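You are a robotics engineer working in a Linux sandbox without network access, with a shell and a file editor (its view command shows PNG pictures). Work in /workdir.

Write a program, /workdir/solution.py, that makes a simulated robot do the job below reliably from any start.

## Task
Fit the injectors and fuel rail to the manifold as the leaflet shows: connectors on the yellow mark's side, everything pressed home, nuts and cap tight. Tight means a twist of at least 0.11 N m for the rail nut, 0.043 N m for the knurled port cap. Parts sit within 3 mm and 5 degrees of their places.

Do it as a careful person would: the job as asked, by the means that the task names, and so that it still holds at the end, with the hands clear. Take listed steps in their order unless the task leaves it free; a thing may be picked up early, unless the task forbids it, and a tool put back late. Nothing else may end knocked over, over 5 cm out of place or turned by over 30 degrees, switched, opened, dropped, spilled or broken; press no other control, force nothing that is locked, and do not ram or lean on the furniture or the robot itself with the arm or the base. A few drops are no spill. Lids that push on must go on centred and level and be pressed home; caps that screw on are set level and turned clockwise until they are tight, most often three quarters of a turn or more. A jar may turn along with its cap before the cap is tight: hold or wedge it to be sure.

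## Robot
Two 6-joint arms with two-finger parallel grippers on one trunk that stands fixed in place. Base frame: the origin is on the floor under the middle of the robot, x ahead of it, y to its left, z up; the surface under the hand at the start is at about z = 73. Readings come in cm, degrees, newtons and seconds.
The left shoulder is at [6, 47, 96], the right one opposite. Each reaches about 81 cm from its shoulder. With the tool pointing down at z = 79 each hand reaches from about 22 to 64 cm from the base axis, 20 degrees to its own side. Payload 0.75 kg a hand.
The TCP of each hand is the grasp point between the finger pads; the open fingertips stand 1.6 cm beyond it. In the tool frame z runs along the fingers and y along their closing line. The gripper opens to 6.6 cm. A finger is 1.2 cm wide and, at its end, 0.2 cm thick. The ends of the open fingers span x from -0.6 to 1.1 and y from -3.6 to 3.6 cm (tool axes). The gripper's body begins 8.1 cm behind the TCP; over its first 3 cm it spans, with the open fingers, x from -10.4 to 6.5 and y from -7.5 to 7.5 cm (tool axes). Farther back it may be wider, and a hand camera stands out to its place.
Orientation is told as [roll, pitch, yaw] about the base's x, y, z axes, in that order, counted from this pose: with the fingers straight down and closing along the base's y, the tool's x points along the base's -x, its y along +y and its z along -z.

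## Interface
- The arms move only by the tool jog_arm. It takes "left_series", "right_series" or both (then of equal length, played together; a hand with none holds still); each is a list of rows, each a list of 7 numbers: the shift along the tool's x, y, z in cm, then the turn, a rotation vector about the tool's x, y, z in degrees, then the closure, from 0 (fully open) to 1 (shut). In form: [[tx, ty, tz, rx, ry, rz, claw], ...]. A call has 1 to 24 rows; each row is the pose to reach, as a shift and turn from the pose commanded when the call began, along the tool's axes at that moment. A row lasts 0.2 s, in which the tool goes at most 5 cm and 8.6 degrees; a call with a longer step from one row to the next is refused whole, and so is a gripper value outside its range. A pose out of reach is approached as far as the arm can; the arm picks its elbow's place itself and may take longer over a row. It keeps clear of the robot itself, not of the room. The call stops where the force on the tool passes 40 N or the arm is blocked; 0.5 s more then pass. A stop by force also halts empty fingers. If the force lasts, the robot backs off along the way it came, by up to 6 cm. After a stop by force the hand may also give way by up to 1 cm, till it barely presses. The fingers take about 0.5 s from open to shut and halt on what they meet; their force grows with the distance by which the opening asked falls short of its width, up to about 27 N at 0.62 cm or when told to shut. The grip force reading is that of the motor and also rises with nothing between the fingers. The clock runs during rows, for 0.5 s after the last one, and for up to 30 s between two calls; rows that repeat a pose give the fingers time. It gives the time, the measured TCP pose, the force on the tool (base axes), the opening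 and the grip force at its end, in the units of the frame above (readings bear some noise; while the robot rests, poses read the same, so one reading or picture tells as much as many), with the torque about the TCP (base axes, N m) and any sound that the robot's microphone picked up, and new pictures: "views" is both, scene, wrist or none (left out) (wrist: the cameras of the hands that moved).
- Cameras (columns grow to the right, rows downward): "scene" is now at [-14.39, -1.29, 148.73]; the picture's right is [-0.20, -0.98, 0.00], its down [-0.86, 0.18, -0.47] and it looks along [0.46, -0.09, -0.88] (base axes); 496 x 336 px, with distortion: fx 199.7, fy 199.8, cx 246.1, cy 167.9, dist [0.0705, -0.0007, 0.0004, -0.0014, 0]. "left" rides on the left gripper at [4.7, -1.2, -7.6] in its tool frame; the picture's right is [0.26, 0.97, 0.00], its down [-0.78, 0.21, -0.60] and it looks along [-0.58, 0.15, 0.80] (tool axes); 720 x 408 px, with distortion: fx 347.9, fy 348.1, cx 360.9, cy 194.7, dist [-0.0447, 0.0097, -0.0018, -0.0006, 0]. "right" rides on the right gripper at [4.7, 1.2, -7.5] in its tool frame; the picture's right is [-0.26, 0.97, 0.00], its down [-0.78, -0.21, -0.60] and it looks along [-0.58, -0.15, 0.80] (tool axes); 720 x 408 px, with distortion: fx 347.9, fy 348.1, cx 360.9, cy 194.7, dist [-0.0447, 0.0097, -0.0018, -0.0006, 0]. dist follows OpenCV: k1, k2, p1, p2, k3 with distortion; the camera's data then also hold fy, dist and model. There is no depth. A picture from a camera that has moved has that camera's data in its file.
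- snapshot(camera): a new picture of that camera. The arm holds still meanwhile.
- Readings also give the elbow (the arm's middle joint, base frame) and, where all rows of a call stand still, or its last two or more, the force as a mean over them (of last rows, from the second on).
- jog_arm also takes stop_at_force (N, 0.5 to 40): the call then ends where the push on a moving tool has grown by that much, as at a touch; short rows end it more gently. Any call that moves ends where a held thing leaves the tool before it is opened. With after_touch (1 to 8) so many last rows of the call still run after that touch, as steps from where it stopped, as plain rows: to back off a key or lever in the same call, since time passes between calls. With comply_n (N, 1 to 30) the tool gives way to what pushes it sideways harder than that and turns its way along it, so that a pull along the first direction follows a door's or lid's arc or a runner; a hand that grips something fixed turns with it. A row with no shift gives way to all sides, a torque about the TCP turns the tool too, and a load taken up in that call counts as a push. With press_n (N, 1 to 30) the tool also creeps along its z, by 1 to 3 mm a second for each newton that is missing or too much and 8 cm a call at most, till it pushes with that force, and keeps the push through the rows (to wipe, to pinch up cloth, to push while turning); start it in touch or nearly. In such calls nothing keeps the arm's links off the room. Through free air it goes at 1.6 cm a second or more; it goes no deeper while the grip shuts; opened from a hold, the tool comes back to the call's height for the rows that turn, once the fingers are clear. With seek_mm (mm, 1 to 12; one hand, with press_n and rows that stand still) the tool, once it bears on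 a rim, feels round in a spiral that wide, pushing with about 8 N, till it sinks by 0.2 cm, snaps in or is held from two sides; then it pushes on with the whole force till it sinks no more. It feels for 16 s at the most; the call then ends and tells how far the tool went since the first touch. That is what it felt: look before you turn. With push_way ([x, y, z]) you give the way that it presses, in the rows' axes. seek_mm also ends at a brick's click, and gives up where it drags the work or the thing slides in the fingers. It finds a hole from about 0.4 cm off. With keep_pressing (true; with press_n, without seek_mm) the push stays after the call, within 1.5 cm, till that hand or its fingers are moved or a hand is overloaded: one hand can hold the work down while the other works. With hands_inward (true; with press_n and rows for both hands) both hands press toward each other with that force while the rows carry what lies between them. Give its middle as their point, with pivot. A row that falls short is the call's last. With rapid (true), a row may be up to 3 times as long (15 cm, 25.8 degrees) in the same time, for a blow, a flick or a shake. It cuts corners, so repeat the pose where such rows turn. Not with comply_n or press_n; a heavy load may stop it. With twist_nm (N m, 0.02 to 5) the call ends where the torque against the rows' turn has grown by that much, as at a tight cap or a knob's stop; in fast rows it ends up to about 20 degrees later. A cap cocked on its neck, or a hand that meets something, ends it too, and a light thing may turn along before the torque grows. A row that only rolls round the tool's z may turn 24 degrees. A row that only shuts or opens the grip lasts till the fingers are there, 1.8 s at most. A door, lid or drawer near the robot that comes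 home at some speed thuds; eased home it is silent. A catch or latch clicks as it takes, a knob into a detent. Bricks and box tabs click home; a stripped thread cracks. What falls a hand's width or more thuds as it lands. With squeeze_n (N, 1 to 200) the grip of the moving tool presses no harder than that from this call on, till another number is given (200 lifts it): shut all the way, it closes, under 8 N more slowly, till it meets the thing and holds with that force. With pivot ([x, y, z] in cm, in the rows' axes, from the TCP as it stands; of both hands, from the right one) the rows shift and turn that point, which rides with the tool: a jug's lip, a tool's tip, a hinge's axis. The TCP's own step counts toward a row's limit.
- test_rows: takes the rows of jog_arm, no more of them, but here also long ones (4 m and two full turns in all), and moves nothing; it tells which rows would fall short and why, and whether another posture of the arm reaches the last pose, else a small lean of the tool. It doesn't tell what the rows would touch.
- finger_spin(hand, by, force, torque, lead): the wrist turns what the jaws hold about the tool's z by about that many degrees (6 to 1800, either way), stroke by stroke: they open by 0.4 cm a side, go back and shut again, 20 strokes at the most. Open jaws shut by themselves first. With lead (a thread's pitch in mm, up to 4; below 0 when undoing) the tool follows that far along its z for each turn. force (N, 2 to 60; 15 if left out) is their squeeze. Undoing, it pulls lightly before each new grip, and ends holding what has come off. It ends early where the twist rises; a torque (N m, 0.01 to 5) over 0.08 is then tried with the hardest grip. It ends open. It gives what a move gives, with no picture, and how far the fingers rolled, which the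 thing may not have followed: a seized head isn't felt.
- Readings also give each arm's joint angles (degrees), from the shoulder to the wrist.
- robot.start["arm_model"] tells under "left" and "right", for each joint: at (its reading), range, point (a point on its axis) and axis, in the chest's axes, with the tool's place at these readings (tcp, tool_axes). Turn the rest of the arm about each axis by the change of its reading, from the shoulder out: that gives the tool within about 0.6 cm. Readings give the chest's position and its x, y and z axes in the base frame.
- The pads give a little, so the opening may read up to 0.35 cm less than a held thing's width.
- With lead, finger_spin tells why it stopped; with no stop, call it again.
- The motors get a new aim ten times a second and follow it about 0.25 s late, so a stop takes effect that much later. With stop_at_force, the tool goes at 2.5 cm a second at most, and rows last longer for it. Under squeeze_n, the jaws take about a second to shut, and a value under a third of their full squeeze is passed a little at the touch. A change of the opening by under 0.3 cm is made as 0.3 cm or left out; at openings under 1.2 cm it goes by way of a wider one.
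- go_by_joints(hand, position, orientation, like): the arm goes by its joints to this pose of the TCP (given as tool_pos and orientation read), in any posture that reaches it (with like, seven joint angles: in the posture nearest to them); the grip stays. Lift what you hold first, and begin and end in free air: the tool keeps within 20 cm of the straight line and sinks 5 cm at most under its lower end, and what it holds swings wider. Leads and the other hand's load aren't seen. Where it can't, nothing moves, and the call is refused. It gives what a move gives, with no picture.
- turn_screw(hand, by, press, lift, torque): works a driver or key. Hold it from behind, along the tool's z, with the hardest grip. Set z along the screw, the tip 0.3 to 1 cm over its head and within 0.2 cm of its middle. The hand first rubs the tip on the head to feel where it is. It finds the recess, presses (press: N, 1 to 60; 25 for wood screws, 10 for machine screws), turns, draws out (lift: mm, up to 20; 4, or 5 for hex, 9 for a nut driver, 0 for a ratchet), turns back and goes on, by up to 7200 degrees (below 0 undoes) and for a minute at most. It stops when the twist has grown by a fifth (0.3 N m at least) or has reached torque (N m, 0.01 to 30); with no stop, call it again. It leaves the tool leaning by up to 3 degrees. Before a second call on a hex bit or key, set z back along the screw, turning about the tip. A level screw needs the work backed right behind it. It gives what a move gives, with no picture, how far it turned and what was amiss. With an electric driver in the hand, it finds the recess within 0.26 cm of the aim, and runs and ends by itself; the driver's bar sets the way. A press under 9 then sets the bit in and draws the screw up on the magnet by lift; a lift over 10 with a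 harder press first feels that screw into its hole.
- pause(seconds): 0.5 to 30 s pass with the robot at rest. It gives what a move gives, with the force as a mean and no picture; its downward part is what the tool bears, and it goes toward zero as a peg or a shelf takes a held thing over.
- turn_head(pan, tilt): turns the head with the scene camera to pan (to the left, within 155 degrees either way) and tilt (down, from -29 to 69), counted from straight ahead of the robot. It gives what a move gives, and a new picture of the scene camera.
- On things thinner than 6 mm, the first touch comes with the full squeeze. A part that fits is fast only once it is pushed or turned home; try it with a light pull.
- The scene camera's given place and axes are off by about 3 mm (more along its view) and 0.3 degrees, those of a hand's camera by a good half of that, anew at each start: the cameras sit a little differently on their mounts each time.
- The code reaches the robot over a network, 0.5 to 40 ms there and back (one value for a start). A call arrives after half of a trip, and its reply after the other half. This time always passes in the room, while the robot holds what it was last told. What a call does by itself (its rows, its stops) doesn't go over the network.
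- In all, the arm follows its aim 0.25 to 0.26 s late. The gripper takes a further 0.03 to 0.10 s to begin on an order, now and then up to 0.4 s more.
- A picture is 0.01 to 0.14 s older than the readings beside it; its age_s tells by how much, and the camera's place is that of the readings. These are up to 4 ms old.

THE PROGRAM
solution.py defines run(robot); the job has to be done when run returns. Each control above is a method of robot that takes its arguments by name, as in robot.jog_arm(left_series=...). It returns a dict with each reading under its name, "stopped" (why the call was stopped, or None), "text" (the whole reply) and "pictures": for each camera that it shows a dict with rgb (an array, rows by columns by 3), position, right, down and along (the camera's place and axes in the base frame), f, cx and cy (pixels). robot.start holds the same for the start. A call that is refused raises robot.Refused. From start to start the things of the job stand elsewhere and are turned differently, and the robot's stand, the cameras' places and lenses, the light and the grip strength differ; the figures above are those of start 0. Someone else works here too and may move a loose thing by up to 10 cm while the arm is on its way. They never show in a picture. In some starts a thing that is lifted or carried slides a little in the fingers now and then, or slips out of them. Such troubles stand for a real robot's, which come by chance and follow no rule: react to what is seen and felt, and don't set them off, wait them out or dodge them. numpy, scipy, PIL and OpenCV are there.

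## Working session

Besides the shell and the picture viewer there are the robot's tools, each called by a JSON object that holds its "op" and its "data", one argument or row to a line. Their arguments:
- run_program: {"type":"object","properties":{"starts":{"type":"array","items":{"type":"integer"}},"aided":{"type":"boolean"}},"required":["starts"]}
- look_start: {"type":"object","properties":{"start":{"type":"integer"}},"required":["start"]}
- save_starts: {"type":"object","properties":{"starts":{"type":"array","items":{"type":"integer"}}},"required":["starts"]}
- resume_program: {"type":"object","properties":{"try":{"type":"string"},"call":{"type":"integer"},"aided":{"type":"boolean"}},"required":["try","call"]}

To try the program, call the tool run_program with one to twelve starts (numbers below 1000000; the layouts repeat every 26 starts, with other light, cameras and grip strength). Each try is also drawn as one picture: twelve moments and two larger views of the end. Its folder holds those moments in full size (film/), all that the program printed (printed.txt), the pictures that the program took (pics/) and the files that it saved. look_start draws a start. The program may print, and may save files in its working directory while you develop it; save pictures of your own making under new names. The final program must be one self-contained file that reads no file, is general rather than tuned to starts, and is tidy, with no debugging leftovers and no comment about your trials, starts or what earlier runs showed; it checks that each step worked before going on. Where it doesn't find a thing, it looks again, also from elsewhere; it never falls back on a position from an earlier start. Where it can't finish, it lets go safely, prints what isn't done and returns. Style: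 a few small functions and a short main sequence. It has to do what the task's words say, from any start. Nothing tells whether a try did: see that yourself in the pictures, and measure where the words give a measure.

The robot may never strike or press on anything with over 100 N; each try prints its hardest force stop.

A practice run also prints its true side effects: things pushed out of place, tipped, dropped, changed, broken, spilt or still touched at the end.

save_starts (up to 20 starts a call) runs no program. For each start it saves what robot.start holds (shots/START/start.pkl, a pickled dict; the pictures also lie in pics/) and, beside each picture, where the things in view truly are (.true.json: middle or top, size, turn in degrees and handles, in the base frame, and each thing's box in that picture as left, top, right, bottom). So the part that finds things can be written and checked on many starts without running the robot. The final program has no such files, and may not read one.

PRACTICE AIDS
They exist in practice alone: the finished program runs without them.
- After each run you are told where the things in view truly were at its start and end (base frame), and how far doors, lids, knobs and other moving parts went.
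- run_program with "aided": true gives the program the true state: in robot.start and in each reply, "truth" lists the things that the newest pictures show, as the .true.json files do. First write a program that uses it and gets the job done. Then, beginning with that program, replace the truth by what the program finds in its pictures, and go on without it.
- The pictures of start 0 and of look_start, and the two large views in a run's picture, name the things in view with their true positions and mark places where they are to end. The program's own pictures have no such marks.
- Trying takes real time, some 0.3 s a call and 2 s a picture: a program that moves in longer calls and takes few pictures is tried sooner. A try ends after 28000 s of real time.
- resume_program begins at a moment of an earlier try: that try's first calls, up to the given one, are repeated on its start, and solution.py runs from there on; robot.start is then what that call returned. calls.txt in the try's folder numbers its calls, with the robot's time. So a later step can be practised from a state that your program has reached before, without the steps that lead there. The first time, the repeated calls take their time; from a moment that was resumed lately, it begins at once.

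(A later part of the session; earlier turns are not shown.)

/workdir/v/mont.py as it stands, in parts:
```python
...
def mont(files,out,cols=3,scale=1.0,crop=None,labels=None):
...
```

```bash
cd /workdir && ls . dev v runs && cat dev/base0.py && cat dev/vis0.py
```

```text
.:
dev
pics
runs
shots
solution.py
start0
v

dev:
P.pkl
P2.pkl
ba.py
base0.py
kin.py
t1.py
t2.py
t3.py
t4.py
t5.py
t6.py
t7.py
t8.py
t9.py
views.pkl
views2.pkl
vis0.py

runs:
002_start1
004_start0
005_start17
006_start17
006_start43

v:
a.png
b.png
c.png
lay.py
mont.py
t6.txt
import numpy as np, cv2, pickle, json
from scipy.spatial.transform import Rotation as Rot
np.set_printoptions(precision=2,suppress=True,linewidth=160)
R0=np.diag([-1.0,1.0,-1.0])
def rot(rpy): return Rot.from_euler('xyz',rpy,degrees=True).as_matrix()@R0
def rpy(R): return Rot.from_matrix(R@R0).as_euler('xyz',degrees=True)
def Rz(a): c,s=np.cos(np.radians(a)),np.sin(np.radians(a)); return np.array([[c,-s,0],[s,c,0],[0,0,1.]])
def Ry(a): c,s=np.cos(np.radians(a)),np.sin(np.radians(a)); return np.array([[c,0,s],[0,1.,0],[-s,0,c]])
def Rx(a): c,s=np.cos(np.radians(a)),np.sin(np.radians(a)); return np.array([[1.,0,0],[0,c,-s],[0,s,c]])
SG={'left':-1,'right':1}
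SH={'left':np.array([6,47,96.]),'right':np.array([6,-47,96.])}
UP=np.array([5.955,0,30.]);FORE=30.;HAND=19.98
def fk(side,q):
    s=SG[side]
    A=Rz(s*q[0])@Ry(q[1]);B=A@Ry(q[2]);R=B@Rz(s*q[3])@Ry(q[4])@Rz(s*q[5])
    return SH[side]+A@UP+B[:,2]*FORE+R[:,2]*HAND,R
def ik(side,p,R,near=None):
    s=SG[side];W=np.array(p)-HAND*R[:,2]-SH[side]
    az=np.degrees(np.arctan2(W[1],W[0]));r=np.hypot(W[0],W[1]);D=np.hypot(r,W[2]);L1=np.linalg.norm(UP)
    c=(D*D-L1*L1-FORE*FORE)/(2*L1*FORE)
    if abs(c)>1: return None
    bend=np.arccos(c);be=np.arctan2(UP[0],UP[2])
    up=np.arctan2(r,W[2])-np.arctan2(FORE*np.sin(bend),L1+FORE*np.cos(bend))
    q2=np.degrees(up-be);q3=np.degrees(bend+be)
    M=(Rz(az)@Ry(q2+q3)).T@R
    out=[]
    for k in (1,-1):
        q5=k*np.degrees(np.arccos(np.clip(M[2,2],-1,1)))
        q4=np.degrees(np.arctan2(k*M[1,2],k*M[0,2]));q6=np.degrees(np.arctan2(k*M[2,1],-k*M[2,0]))
        out.append(np.array([s*az,q2,q3,s*q4,q5,s*q6]))
    if near is None: return out[0]
    return min(out,key=lambda q:np.abs(q-near).sum())
def look(az,tilt,roll=0):
    """tool leaning outward by tilt toward azimuth az"""
    return Rz(az)@Ry(-tilt)@R0@Rz(roll)
class Arm:
    def __init__(s,robot,side):
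        s.r=robot;s.side=side;s.claw=0.0
        s.read(robot.start); s.cp=s.p.copy(); s.cR=s.R.copy()
    def read(s,rep):
        s.rep=rep
        s.p=np.array(rep[s.side+'_tool_pos'],float); s.R=rot(rep[s.side+'_orientation'])
        s.F=np.array(rep[s.side+'_contact_force'],float); s.w=rep[s.side+'_grip_width']; s.q=np.delete(np.array(rep[s.side+'_joint angles'],float),2)
    def move(s,p,R=None,claw=None,step=4.0,astep=8.0,hold=0,**kw):
        R=s.cR if R is None else R
        p=np.array(p,float)
        claw=s.claw if claw is None else claw
        q=ik(s.side,p,R,s.q)
        if q is None or q[2]<22 or abs(q[5])>172 or abs(q[3])>172 or q[4]>124 or q[1]>69:
            print('unreachable',s.side,p,q); return None
        while True:
            d=s.cR.T@(p-s.cp); rv=Rot.from_matrix(s.cR.T@R).as_rotvec(degrees=True)
            n=max(1,int(np.ceil(max(np.linalg.norm(d)/step,np.linalg.norm(rv)/astep))))
            m=min(n,24-hold)
            rows=[[*map(float,d*k/n),*map(float,rv*k/n),claw] for k in range(1,m+1)]
            if m==n: rows+=[rows[-1]]*hold
            k2=dict(kw)
            if m<n: k2.pop('views',None)
            rep=s.r.jog_arm(**{s.side+'_series':rows},**k2)
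            s.cp=s.cp+s.cR@d*m/n; s.cR=s.cR@Rot.from_rotvec(rv*m/n,degrees=True).as_matrix()
            s.claw=claw
            s.read(rep)
            if m==n or rep['stopped']: return rep
    def goq(s,q1,claw=None,hold=0,step=4.5,astep=8.0,**kw):
        claw=s.claw if claw is None else claw
        q0=ik(s.side,s.cp,s.cR,s.q)
        ts=np.linspace(0,1,201);P=[fk(s.side,q0+(q1-q0)*t) for t in ts]
        cost=[max(np.linalg.norm(b[0]-a[0])/step,np.degrees(Rot.from_matrix(a[1].T@b[1]).magnitude())/astep) for a,b in zip(P,P[1:])]
        cum=np.r_[0,np.cumsum(cost)];n=max(1,int(np.ceil(cum[-1])))
        W=[fk(s.side,q0+(q1-q0)*t) for t in np.interp(np.arange(1,n+1)/n*cum[-1],cum,ts)]
        W+=[W[-1]]*hold
        while W:
            part,W=W[:24],W[24:]
            rows=[[*map(float,s.cR.T@(p-s.cp)),*map(float,Rot.from_matrix(s.cR.T@R).as_rotvec(degrees=True)),claw] for p,R in part]
            k2=dict(kw)
            if W: k2.pop('views',None)
            rep=s.r.jog_arm(**{s.side+'_series':rows},**k2)
            s.cp,s.cR=part[-1];s.claw=claw;s.read(rep)
            for l in rep['text'].split('\n'):
                if not l.startswith(('left_','right_','chest','head','clock','truth')) and 'joints allow' not in l: print('   !',l)
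            if rep['stopped']: break
        rep['side']=s.side;rep['cmd']=(s.cp.copy(),s.cR.copy());rep['qc']=q1.copy();rep['q0']=q0
        return rep
    def go(s,p,R=None,**kw):
        R=s.cR if R is None else R
        q=ik(s.side,p,R)
        if q is None or q[2]<22 or abs(q[5])>172 or abs(q[3])>172 or q[4]>124 or q[1]>69:
            print('unreachable',s.side,p,q); return None
        return s.goq(q,**kw)
def unit(v):
    v=np.asarray(v,float); return v/np.linalg.norm(v,axis=-1,keepdims=True)
def pose(p=(0,0,0),R=None):
    T=np.eye(4);T[:3,3]=p
    if R is not None: T[:3,:3]=R
    return T
def inv(T): return pose(-T[:3,:3].T@T[:3,3],T[:3,:3].T)
def carry(T,P): return np.asarray(P,float)@T[:3,:3].T+T[:3,3]
def turn(v): return Rot.from_rotvec(v,degrees=True).as_matrix()
def across(a):
    u=unit(np.cross(a,[1,0,0] if abs(a[0])<.8 else [0,1,0])); return u,np.cross(a,u)
class View:
    def __init__(s,pic,side=None,width=6.6):
        s.rgb=pic['rgb'];s.side=side;s.width=width
        s.K=np.array([[pic['f'],0,pic['cx']],[0,pic['fy'],pic['cy']],[0,0,1]]);s.dist=np.array(pic['dist'],float)
        u,_,v=np.linalg.svd(np.array([pic['right'],pic['down'],pic['along']],float).T)
        s.T=pose(pic['position'],u@v)
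        s.soft=cv2.GaussianBlur(s.rgb.astype(np.float32),(0,0),0.8)
        s.free=np.ones(s.rgb.shape[:2],np.uint8)
    def project(s,P):
        Q=carry(inv(s.T),P);z=np.maximum(Q[...,2],0.5)
        x,y=np.clip(Q[...,0]/z,-2,2),np.clip(Q[...,1]/z,-2,2);r=x*x+y*y;k1,k2,p1,p2,_=s.dist
        g=1+k1*r+k2*r*r
        return np.stack([(x*g+2*p1*x*y+p2*(r+2*x*x))*s.K[0,0]+s.K[0,2],(y*g+p1*(r+2*y*y)+2*p2*x*y)*s.K[1,1]+s.K[1,2]],-1)
    def rays(s,uv):
        n=cv2.undistortPoints(np.array(uv,float).reshape(-1,1,2),s.K,s.dist)[:,0]
        return np.c_[n,np.ones(len(n))]@s.T[:3,:3].T
    def at_height(s,uv,z):
        r=s.rays(uv);return s.T[:3,3]+r*((z-s.T[2,3])/r[:,2])[:,None]
    def sees(s,uv,margin=3):
        h,w=s.free.shape
        ok=(uv[:,0]>margin)&(uv[:,0]<w-1-margin)&(uv[:,1]>margin)&(uv[:,1]<h-1-margin)
        ok[ok]=s.free[uv[ok,1].astype(int),uv[ok,0].astype(int)]>0
        return ok
class Shape:
    def __init__(s,step=0.3):
        s.step=step;s.cyls=[];s.boxes=[];s.limbs=[];s.P=[];s.D=[];s.G=[];s.tags=[];s.counts={}
    def _n(s,L,m):
        return s.counts.setdefault((len(s.P),len(s.limbs)),max(m,int(round(L/s.step))))
    def _add(s,P,D,gate=None):
        s.P.append(P);s.D.append(D);s.G.append(np.tile(np.zeros(7) if gate is None else np.r_[gate[0],gate[1],gate[2]],(len(P),1)))
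    def line(s,a,b):
        a,b=np.array(a,float),np.array(b,float);n=s._n(np.linalg.norm(b-a),2)
        s._add(a+np.outer((np.arange(n)+.5)/n,b-a),np.tile(unit(b-a),(n,1)))
    def circle(s,c,axis,r,gate=None):
        u,v=across(axis);n=s._n(6.3*r,12);t=np.arange(n)[:,None]*2*np.pi/n
        s._add(np.array(c,float)+r*(u*np.cos(t)+v*np.sin(t)),v*np.cos(t)-u*np.sin(t),gate)
    def cyl(s,a,b,r,ends=(1,1),limbs=True):
        a,b=np.array(a,float),np.array(b,float);L=np.linalg.norm(b-a);ax=(b-a)/L
        s.cyls.append((a,ax,L,r))
        for c,e in zip((a,b),ends):
            if e: s.circle(c,ax,r)
        if limbs:
            n=s._n(L,2);s.limbs.append((a+np.outer((np.arange(n)+.5)/n,b-a),ax,r))
    def box(s,lo,hi,T=None,edges=True):
        lo,hi=np.array(lo,float),np.array(hi,float);T=np.eye(4) if T is None else T
        s.boxes.append((inv(T@pose((lo+hi)/2)),(hi-lo)/2))
        if edges:
            for k in range(3):
                for i in range(4):
                    a=lo.copy();a[(k+1)%3]=(lo,hi)[i&1][(k+1)%3];a[(k+2)%3]=(lo,hi)[i>>1][(k+2)%3]
                    b=a.copy();b[k]=hi[k];s.line(carry(T,a),carry(T,b))
    def blocks(s,P,eye,slack=0.03):
        D=eye-P;hit=np.zeros(len(P),bool)
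        with np.errstate(divide='ignore',invalid='ignore'):
            for T,half in s.boxes:
                p,d=carry(T,P),D@T[:3,:3].T
                a,b=(-half+slack-p)/d,(half-slack-p)/d
                hit|=np.maximum(np.minimum(a,b).max(1),0)<np.minimum(np.maximum(a,b).min(1),1)
            for a,ax,L,r in s.cyls:
                p=P-a;pz,dz=p@ax,D@ax;p,d=p-np.outer(pz,ax),D-np.outer(dz,ax)
                A,B=(d*d).sum(1),(p*d).sum(1);root=np.sqrt(B*B-A*((p*p).sum(1)-(r-slack)**2))
                u,v=(slack-pz)/dz,(L-slack-pz)/dz
                hit|=np.maximum(np.maximum((-B-root)/A,np.minimum(u,v)),0)<np.minimum(np.minimum((root-B)/A,np.maximum(u,v)),1)
        return hit
    def edges(s,eye,check=True):
        P,D,G=list(s.P),list(s.D),list(s.G)
        for C,ax,r in s.limbs:
            e=eye-C[0];e=e-ax*(e@ax);d=np.linalg.norm(e);k=min(r/d,1)
            for sg in(1,-1):
                P.append(C+r*(k*e/d+sg*np.sqrt(1-k*k)*np.cross(ax,e/d)));D.append(np.tile(ax,(len(C),1)));G.append(np.zeros((len(C),7)))
        P,D,G=np.concatenate(P),np.concatenate(D),np.concatenate(G)
        if not check: return P,D,None
        S=P.copy();ok=np.ones(len(P),bool);g=G[:,6]>0
        ray=eye-P[g];t=((G[g,:3]-P[g])*G[g,3:6]).sum(1)/(ray*G[g,3:6]).sum(1)
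        S[g]=P[g]+ray*t[:,None];ok[g]=(np.linalg.norm(S[g]-G[g,:3],axis=1)<G[g,6])&(t>=0)
        return P,D,ok&~s.blocks(S,eye)
def search(view,uv,nrm,reach):
    """edge strength along each normal"""
    k=np.arange(-reach-1,reach+1.01,0.5,dtype=np.float32)
    tan=nrm[:,::-1]*[1,-1];prof=0
    for o in(-1.2,0,1.2):
        xy=((uv+o*tan)[:,None]+nrm[:,None]*k[:,None]).astype(np.float32)
        prof=prof+cv2.remap(view.soft,xy[...,0],xy[...,1],cv2.INTER_LINEAR,borderMode=cv2.BORDER_REPLICATE)/3
    g=np.linalg.norm(prof[:,2:]-prof[:,:-2],axis=2)/1.73
    k=k[1:-1];mid=g[:,1:-1]
    peak=(mid>=g[:,:-2])&(mid>g[:,2:])
    sub=0.25*(g[:,:-2]-g[:,2:])/np.minimum(g[:,:-2]-2*mid+g[:,2:],-1e-6)
    return k[1:-1]+np.where(peak,sub,0),np.where(peak,mid,0)
def samples(view,shape,T):
    P,D,ok=shape.edges(carry(inv(T),view.T[:3,3]))
    idx=np.flatnonzero(ok);W=carry(T,P[idx]);uv=view.project(W)
    t=view.project(W+0.01*D[idx]@T[:3,:3].T)-uv
    ok=view.sees(uv)&(np.linalg.norm(t,axis=1)>0.02)
    return idx[ok],W[ok],uv[ok],unit(t[ok])[:,::-1]*[1,-1]
def draw(view,items,scale=2,crop=None):
    im=cv2.resize(view.rgb,None,fx=scale,fy=scale,interpolation=cv2.INTER_CUBIC)
    for shape,T in items:
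        _,_,uv,n=samples(view,shape,T)
        for p,q in zip(uv,n):
            t=q[::-1]*[1,-1]*0.5
            cv2.line(im,tuple((((p-t)+.5)*scale*16-8).astype(int)),tuple((((p+t)+.5)*scale*16-8).astype(int)),(0,255,0),1,cv2.LINE_AA,4)
    if crop: im=im[int(crop[1]*scale):int(crop[3]*scale),int(crop[0]*scale):int(crop[2]*scale)]
    return im
Z=np.array([0,0,1.])
MP=dict(pitch=8.1,zp=3.67,rb=1.45,rc=0.97,dc=0.6,rh=0.5,zf=2.7,fx0=-2.2,fx1=2.2,fy=14.5,px0=-3.5,px1=11.6,py=16.5,pz=0.5,sx=4.1,sy=8.1,rp=1.1,zpost=9.5,rs=0.3,zs=13.6,
 rr=1.45,zr=2.2,lx=8.5,lz=2.6,lr=2.2,ly=13.5,bx0=-2.56,bx1=10.67,by=15.6,bz=0.9,br=0.55,my=2.3,mx=-1.3,mx0=-1.9,ch=0.3)
def manifold(m,counts=None):
    s=Shape(0.4)
    if counts is not None: s.counts=counts
    globals().update({'_'+k:v for k,v in m.items()})
    s.box((_px0,-_py,0),(_px1,_py,_pz));s.box((_fx0,-_fy,_pz),(_fx1,_fy,_zf-_ch));s.box((_fx0+_ch,-_fy+_ch,_pz),(_fx1-_ch,_fy-_ch,_zf))
    for k in(1.5,.5,-.5,-1.5):
        y=k*_pitch;s.cyl((0,y,_zf),(0,y,_zp),_rb)
        s.circle((0,y,_zp),Z,_rc);s.circle((0,y,_zp-_dc),Z,_rh,((0,y,_zp),Z,_rc))
        s.cyl((_fx1,y,_zr),(_lx,y,_zr),_rr,ends=(0,0))
    s.cyl((_lx,-_ly,_lz),(_lx,_ly,_lz),_lr)
    for y in(_sy,-_sy):
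        s.cyl((_sx,y,_pz),(_sx,y,_zpost),_rp,ends=(0,1));s.cyl((_sx,y,_zpost),(_sx,y,_zs),_rs)
    for x in(_bx0,_bx1):
        for y in(_by,-_by): s.cyl((x,y,_pz),(x,y,_bz),_br,ends=(0,1),limbs=False)
    s.box((_mx0,-_my,_zf-.02),(_mx,_my,_zf+.02))
    return s
OPEN=np.array([[0,258],[236,134],[268,165],[222,408],[0,408]]),np.array([[470,76],[720,82],[720,408],[645,408],[470,118]])
def mkview(r,side=None):
    side=side or r['side'];v=View(r['pictures'][side],side,r[side+'_grip_width'])
    for poly in OPEN:
        poly=poly.copy()
        if side=='left': poly[:,0]=722-poly[:,0]
        cv2.fillPoly(v.free,[poly],0)
    v.free=cv2.erode(v.free,np.ones((7,7),np.uint8))
    v.tool=pose(r[side+'_tool_pos'],rot(r[side+'_orientation']));v.q=np.delete(np.array(r[side+'_joint angles'],float),2);v.read=v.T.copy()
    return v
def twist(x,pivot): return pose(pivot+x[3:],turn(x[:3]))@pose(-pivot)
def flow(view,W,pivot):
    """pixel motion of world points per unit of twist (degrees, cm) about pivot"""
    uv=view.project(W);e=np.eye(3)
    moves=[np.cross(a,W-pivot)*np.radians(1) for a in e]+list(e)
    return np.stack([(view.project(W+0.01*m)-uv)*100 for m in moves],-1)
def oriented(view,blur):
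    g=view.soft
    gx,gy=cv2.Sobel(g,-1,1,0)/8,cv2.Sobel(g,-1,0,1)/8
    out=[]
    for a in np.arange(8)*np.pi/8:
        al=np.linalg.norm(gx*np.cos(a)+gy*np.sin(a),axis=2);ac=np.linalg.norm(gy*np.cos(a)-gx*np.sin(a),axis=2)
        m=np.maximum(al-1.5*ac,0);m=m/(m+4)*view.free
        m=cv2.GaussianBlur(m.astype(np.float32),(0,0),blur);out.append(m-cv2.GaussianBlur(m,(0,0),4*blur))
    return np.array(out)
def coarse(view,shape,T,pivot,span=8,step=0.7):
    free=view.free;view.free=np.ones_like(free)
    _,W,uv,n=samples(view,shape,T);view.free=free
    k=np.random.default_rng(0).permutation(len(W))[:500];W,uv,n=W[k],uv[k],n[k]
    M=oriented(view,2.5);J=flow(view,W,pivot)[...,:3].astype(np.float32)
    g=np.arange(-span,span+.01,step);X=np.stack(np.meshgrid(g,g,g),-1).reshape(-1,3).astype(np.float32)
    X=X[np.linalg.norm(X,axis=1)<span*1.2]
    b=np.round(np.arctan2(n[:,1],n[:,0])/(np.pi/8)).astype(int)%8
    h,w=free.shape
    u=np.clip(uv[:,0]+X@J[:,0].T+.5,0,w-1).astype(int);v=np.clip(uv[:,1]+X@J[:,1].T+.5,0,h-1).astype(int)
    M[:,[0,-1]]=0;M[:,:,[0,-1]]=0
    sc=M[b,v,u].mean(1)
    return twist(np.r_[X[sc.argmax()],0,0,0],pivot)@T,sc.max()
def soft_match(k,g,d,sigma):
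    w=g/(g+6)*(g>2.0)*np.exp(-0.5*((k-d[:,None])/sigma)**2);tot=w.sum(1)
    return (w*k).sum(1)/(tot+1e-9),tot/(tot+0.15)
def fit(views,shape,T,pivot,sigma,reaches=(10,5,3)):
    x=np.zeros(6);T0=T;prior=np.diag(1/np.array(sigma,float)**2)
    for reach in reaches:
        T=twist(x,pivot)@T0;K,G,J=[],[],[]
        for v in views:
            _,W,uv,n=samples(v,shape,T)
            if len(W)==0: continue
            k,g=search(v,uv,n,reach);K.append(k);G.append(g);J.append(np.einsum('ni,nij->nj',n,flow(v,W,pivot+x[3:])))
        if not K: return T0,0,0,prior
        K,G,J=map(np.concatenate,(K,G,J));dx=np.zeros(6)
        for s in np.geomspace(reach/2,max(reach/5,0.7),6):
            t,w=soft_match(K,G,J@dx,s);H=J.T*(w/(4*s*s))
            dx=np.linalg.solve(H@J+prior,H@t-prior@x)
        x+=dx
    t,w=soft_match(K,G,J@dx,0.7)
    return twist(x,pivot)@T0,w.mean(),len(w),H@J
def lathe(s,prof,T=None):
    for z0,z1,r in prof: s.cyl((0,0,z0),(0,0,z1),r)
    return s
def ring(r,h,ri,step=0.15):
    s=Shape(step);s.cyl((0,0,0),(0,0,h),r);s.circle((0,0,h),Z,ri);return s
```

```bash
cd /workdir && cat dev/ba.py && cat dev/t8.py && cat solution.py | tail -60 && cat v/mont.py && cat v/lay.py
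```

```text
import sys,time;sys.path.insert(0,'v');from mont import mont
def loadviews(f='dev/views.pkl'):
    out=[]
    for d in pickle.load(open(f,'rb')):
        v=View.__new__(View);v.__dict__.update(d);v.soft=cv2.GaussianBlur(v.rgb.astype(np.float32),(0,0),0.8);out.append(v)
    return out
def saveviews(vs,f='dev/views.pkl'):
    pickle.dump([{**v.__dict__,'soft':None} for v in vs],open(f,'wb'))
def bundle(views,build,params,free,reaches,cam_sigma=None,psig=None,verbose=True):
    """build(params,counts,view)->list of (shape,T); refines params and cameras (if cam_sigma)"""
    params=dict(params);p0=dict(params);psig=psig or {}
    for reach in reaches:
        base=build(params,None)
        cn=[b[0].counts for b in base]
        pert=[build({**params,k:params[k]+0.01},cn) for k in free]
        blocks=[]
        for v in views:
            K,G,A,B=[],[],[],[]
            for j,(sh,T) in enumerate(base):
                idx,W,uv,n=samples(v,sh,T)
                if j and len(W):
                    ok=~base[0][0].blocks(carry(inv(base[0][1]),W),carry(inv(base[0][1]),v.T[:3,3]));idx,W,uv,n=idx[ok],W[ok],uv[ok],n[ok]
                if len(W)<5: continue
                k,g=search(v,uv,n,reach);K.append(k);G.append(g)
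                A.append(np.einsum('ni,nij->nj',n,flow(v,W,v.tool[:3,3])))
                b=np.zeros((len(W),len(free)))
                for c,pp in enumerate(pert):
                    s2,T2=pp[j];P2=s2.edges(carry(inv(T2),v.T[:3,3]),False)[0][idx]
                    b[:,c]=((v.project(carry(T2,P2))-uv)*n).sum(1)*100
                B.append(b)
            if K: blocks.append([v]+[np.concatenate(x) for x in(K,G,A,B)]+[np.zeros(6)])
        dp=np.zeros(len(free));pri=np.diag([1/psig.get(k,1.0)**2 for k in free]);off=np.array([params[k]-p0[k] for k in free])
        for s in np.geomspace(reach/2,max(reach/5,0.6),6):
            H=pri.copy();rhs=-pri@off;keep=[];qs=[]
            for b in blocks:
                v,K,G,A,B,dx=b
                t,w=soft_match(K,G,A@dx+B@dp,s);qs.append(w.mean());w=w/(4*s*s)
                Haa=np.linalg.inv(A.T*w@A+np.diag(1/np.array(cam_sigma or [1e-4]*6)**2));Hab=A.T*w@B;ra=A.T*w@t
                H+=B.T*w@B-Hab.T@Haa@Hab;rhs+=B.T*w@t-Hab.T@Haa@ra;keep.append((Haa,Hab,ra))
            dp=np.linalg.solve(H,rhs)
            for b,(Haa,Hab,ra) in zip(blocks,keep): b[5]=Haa@(ra-Hab@dp)
        for b,q in zip(blocks,qs):
            b[0].T=inv(twist(b[5],b[0].tool[:3,3]))@b[0].T;b[0].qual=q
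        for k,d in zip(free,dp): params[k]+=d
        if verbose: print(reach,round(np.mean(qs),3),{k:round(float(params[k]),2) for k in free} if reach==reaches[-1] else '',flush=True)
    return params
exec(open('dev/base0.py').read());exec(open('dev/vis0.py').read());exec(open('dev/ba.py').read())
from scipy.optimize import least_squares
vs=[v for v in loadviews('dev/views2.pkl') if v.qual>0.45]
def fkT(side,q): p,R=fk(side,q);return pose(p,R)
def err(A,B): return np.r_[Rot.from_matrix(A[:3,:3]@B[:3,:3].T).as_rotvec(degrees=True),A[:3,3]-B[:3,3]]
for runs in (['005_start17','006_start17'],['006_start43']):
  for side in ['right','left']:
    V=[v for v in vs if v.run in runs and v.side==side]
    for v in V: v.true=v.T@inv(v.read)@v.tool; v.qq=ik(side,v.tool[:3,3],v.tool[:3,:3],v.q)
    def res(x,v):
        T=twist(np.r_[x[12:15],x[15:18]],SH[side])@fkT(side,v.qq+x[:6])@twist(x[6:12],np.zeros(3))
        return err(v.true,T)
    for name,sig in (('joints',[5]*6+[.001]*12),('joints+tool',[5]*6+[3,3,3,1,1,1]+[.001]*6),('all',[5]*6+[3,3,3,1,1,1]*2)):
        f=lambda x:np.r_[np.concatenate([res(x,v)*[3,3,3,10,10,10] for v in V]),x/sig]
        s=least_squares(f,np.zeros(18),loss='soft_l1')
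        R=np.array([res(s.x,v) for v in V])
        print(runs,side,len(V),name,s.x,'rms',np.median(np.abs(R),0)*1.5)
            rep=s.r.jog_arm(**{s.side+'_series':rows},**k2)
            s.cp,s.cR=part[-1];s.claw=claw;s.read(rep)
            for l in rep['text'].split('\n'):
                if not l.startswith(('left_','right_','chest','head','clock','truth')) and 'joints allow' not in l: print('   !',l)
            if rep['stopped']: break
        rep['side']=s.side;rep['cmd']=(s.cp.copy(),s.cR.copy());rep['qc']=q1.copy();rep['q0']=q0
        return rep
    def go(s,p,R=None,**kw):
        R=s.cR if R is None else R
        q=ik(s.side,p,R)
        if q is None or q[2]<22 or abs(q[5])>172 or abs(q[3])>172 or q[4]>124 or q[1]>69:
            print('unreachable',s.side,p,q); return None
        return s.goq(q,**kw)
def run(robot):
    L=Arm(robot,'left');Rr=Arm(robot,'right')
    log=[]
    rng=np.random.default_rng(0)
    M=np.array([36.6,0,0.])
    def shot(a,p,R,claw=None,**kw):
        rep=a.go(p,R,claw=claw,views='wrist',**kw)
        if rep is None: return
        log.append(rep); return rep
    def aim(a,target,dist,az,tilt,roll,claw=None):
        R=look(az,tilt,roll)
        cam=np.array([4.7,1.2*SG[a.side],-7.5]); ray=np.array([-0.45,-0.12*SG[a.side],0.885])
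        p=np.array(target)-R@(cam+ray*dist)
        if p[2]<76.5: print('low');return
        return shot(a,p,R,claw)
    for a,o in ((Rr,L),(L,Rr)):
        s=SG[a.side]
        o.go([25,38*s,105],rot([0,0,0]))
        a.go([34,-15*s,102],rot([0,0,0]))
        # small steps: friction
        for k in range(40):
            q=ik(a.side,a.cp,a.cR)
            sc=[0.1,0.3,1,3][k%4]
            q2=q+rng.normal(size=6)*sc+(np.array([48,15,80,0,85,48])-q)*(0.5 if k%4==3 else 0)
            log.append(a.goq(q2,hold=k%2*2))
        for d,az,tilt,roll,dy in [(28,0,0,0,0),(26,0,0,0,-8),(26,30,15,0,-4),(28,0,25,0,0),(28,45,30,0,0),(28,80,30,0,0),(28,45,30,60,0),(28,45,30,120,0),(28,45,30,150,0),(26,45,45,150,0),(26,45,10,150,-5),(26,45,20,90,-5),(26,45,20,0,-5),(26,45,20,-60,-5),(26,45,20,-120,-5),(26,45,20,-160,-5),(26,20,40,-160,-5),(26,45,20,-90,-5),(24,0,0,0,-8),(26,100,20,0,-8),(26,-30,20,0,-8),(26,0,-20,0,-8)]:
            aim(a,M+[2,dy*s,77],d,az*s,tilt,roll*s)
        a.go([30,-25*s,100],rot([0,0,0]))
        for cl in (0.2,0.4,0.6,0.7,0.8,0.9,1.0,0): shot(a,[25,-33*s,90],rot([0,15,0]),cl,hold=4)
        if a is Rr:
            for az,tilt,roll,d in [(0,0,0,26),(60,35,0,22),(0,30,0,20),(60,20,100,22),(60,20,150,22),(60,20,90,22),(0,0,0,18)]:
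                aim(a,[23.5,-11,76],d,az,tilt,roll)
            a.go([30,-25*s,100],rot([0,0,0]))
            for tg in ([42.4,-33.7,73.5],[40.2,-24.7,74.2],[39.7,-18.1,74]):
                for az,t in ((0,0),(60,0),(40,25)):
                    aim(a,tg,15,az,t,0)
        else:
            for az,tilt,roll,d in [(0,0,0,26),(-60,35,0,22),(0,30,0,20),(-60,20,-100,22),(-60,20,-150,22),(0,0,0,18)]:
                aim(a,[23.5,5,76],d,az,tilt,roll)
            a.go([30,-25*s,100],rot([0,0,0]))
            for az,tilt,roll,d in [(0,0,0,26),(0,-20,0,22),(-30,0,0,22),(0,20,0,22)]:
                aim(a,[43,32.5,75],d,az,tilt,roll)
            for tg in ([28.5,33.7,74],[35.6,23.1,75],[37,44.5,73.5]):
                for az,t in ((0,0),(-60,0),(50,0),(0,-20),(-30,25)):
                    aim(a,tg,15,az,t,0)
            a.go([30,-25*s,100],rot([0,0,0]))
    pickle.dump(log,open('log.pkl','wb'))
import sys
from PIL import Image, ImageDraw
def mont(files,out,cols=3,scale=1.0,crop=None,labels=None):
    ims=[Image.open(f).convert('RGB') if isinstance(f,str) else Image.fromarray(f) for f in files]
    if crop: ims=[i.crop(crop) for i in ims]
    ims=[i.resize((int(i.width*scale),int(i.height*scale)),Image.LANCZOS) for i in ims]
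    w=max(i.width for i in ims);h=max(i.height for i in ims)
    rows=(len(ims)+cols-1)//cols
    M=Image.new('RGB',(w*cols,h*rows))
    for k,i in enumerate(ims):
        M.paste(i,((k%cols)*w,(k//cols)*h))
        lab=labels[k] if labels else (files[k][-28:] if isinstance(files[k],str) else str(k))
        ImageDraw.Draw(M).text(((k%cols)*w+3,(k//cols)*h+3),lab,fill=(255,255,0))
    M.save(out)
if __name__=='__main__':
    mont(sys.argv[4:],sys.argv[1],int(sys.argv[2]),float(sys.argv[3]))
import json,pickle,numpy as np,cv2
ims=[]
for s in range(26):
    T={}
    th=[]
    for c in ['scene','left','right']:
        for t in json.load(open(f'shots/{s}/pics/000_{c}.true.json'))['things']:
            k=(t['name'],tuple(t['centre']))
            if k not in T: T[k]=t
    d=pickle.load(open(f'shots/{s}/start.pkl','rb'))
    print('==',s,d['left_tool_pos'],d['right_tool_pos'],d['head pan, tilt'], d['pictures']['scene']['rgb'].shape, d['pictures']['scene']['f'],d['pictures']['left']['rgb'].shape,d['pictures']['left']['f'])
    by={}
    for t in T.values(): by.setdefault(t['name'],[]).append(t)
    for n,l in by.items():
        print('  ',n,[(*t['centre'],t['yaw'],t['tilt']) for t in l])
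```

View /workdir/start0/pics/000_scene.png

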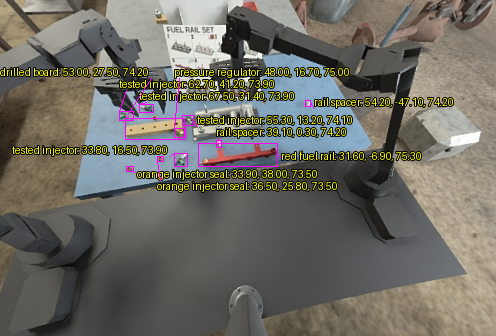

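```bash
cd /workdir && ls pics runs/006_start17 | head -40 && python3 - <<'E'
import pickle,sys,numpy as np
sys.path.insert(0,'v')
from mont import mont
L=pickle.load(open('runs/006_start17/log.pkl','rb'))
idx=[i for i,r in enumerate(L) if r and r.get('pictures')]
print(idx)
mont([L[i]['pictures'][L[i]['side']]['rgb'] for i in range(70,79)],'v/a.png',3,0.8,labels=[str(i) for i in range(70,79)])
mont([L[i]['pictures'][L[i]['side']]['rgb'] for i in range(156,168)],'v/b.png',3,0.8,labels=[str(i) for i in range(156,168)])
E
```

```text
pics:

runs/006_start17:
calls.txt
film
film.png
log.pkl
pics
printed.txt
solution.py
[40, 41, 42, 43, 44, 45, 46, 47, 48, 49, 50, 51, 52, 53, 54, 55, 56, 57, 58, 59, 60, 61, 62, 63, 64, 65, 66, 67, 68, 69, 70, 71, 72, 73, 74, 75, 76, 77, 78, 79, 80, 81, 82, 83, 84, 85, 126, 127, 128, 129, 130, 131, 132, 133, 134, 135, 136, 137, 138, 139, 140, 141, 142, 143, 144, 145, 146, 147, 148, 149, 150, 151, 152, 153, 154, 155, 156, 157, 158, 159, 160, 161, 162, 163, 164, 165, 166, 167, 168, 169, 170, 171, 172, 173, 174, 175, 176, 177, 178, 179]
```

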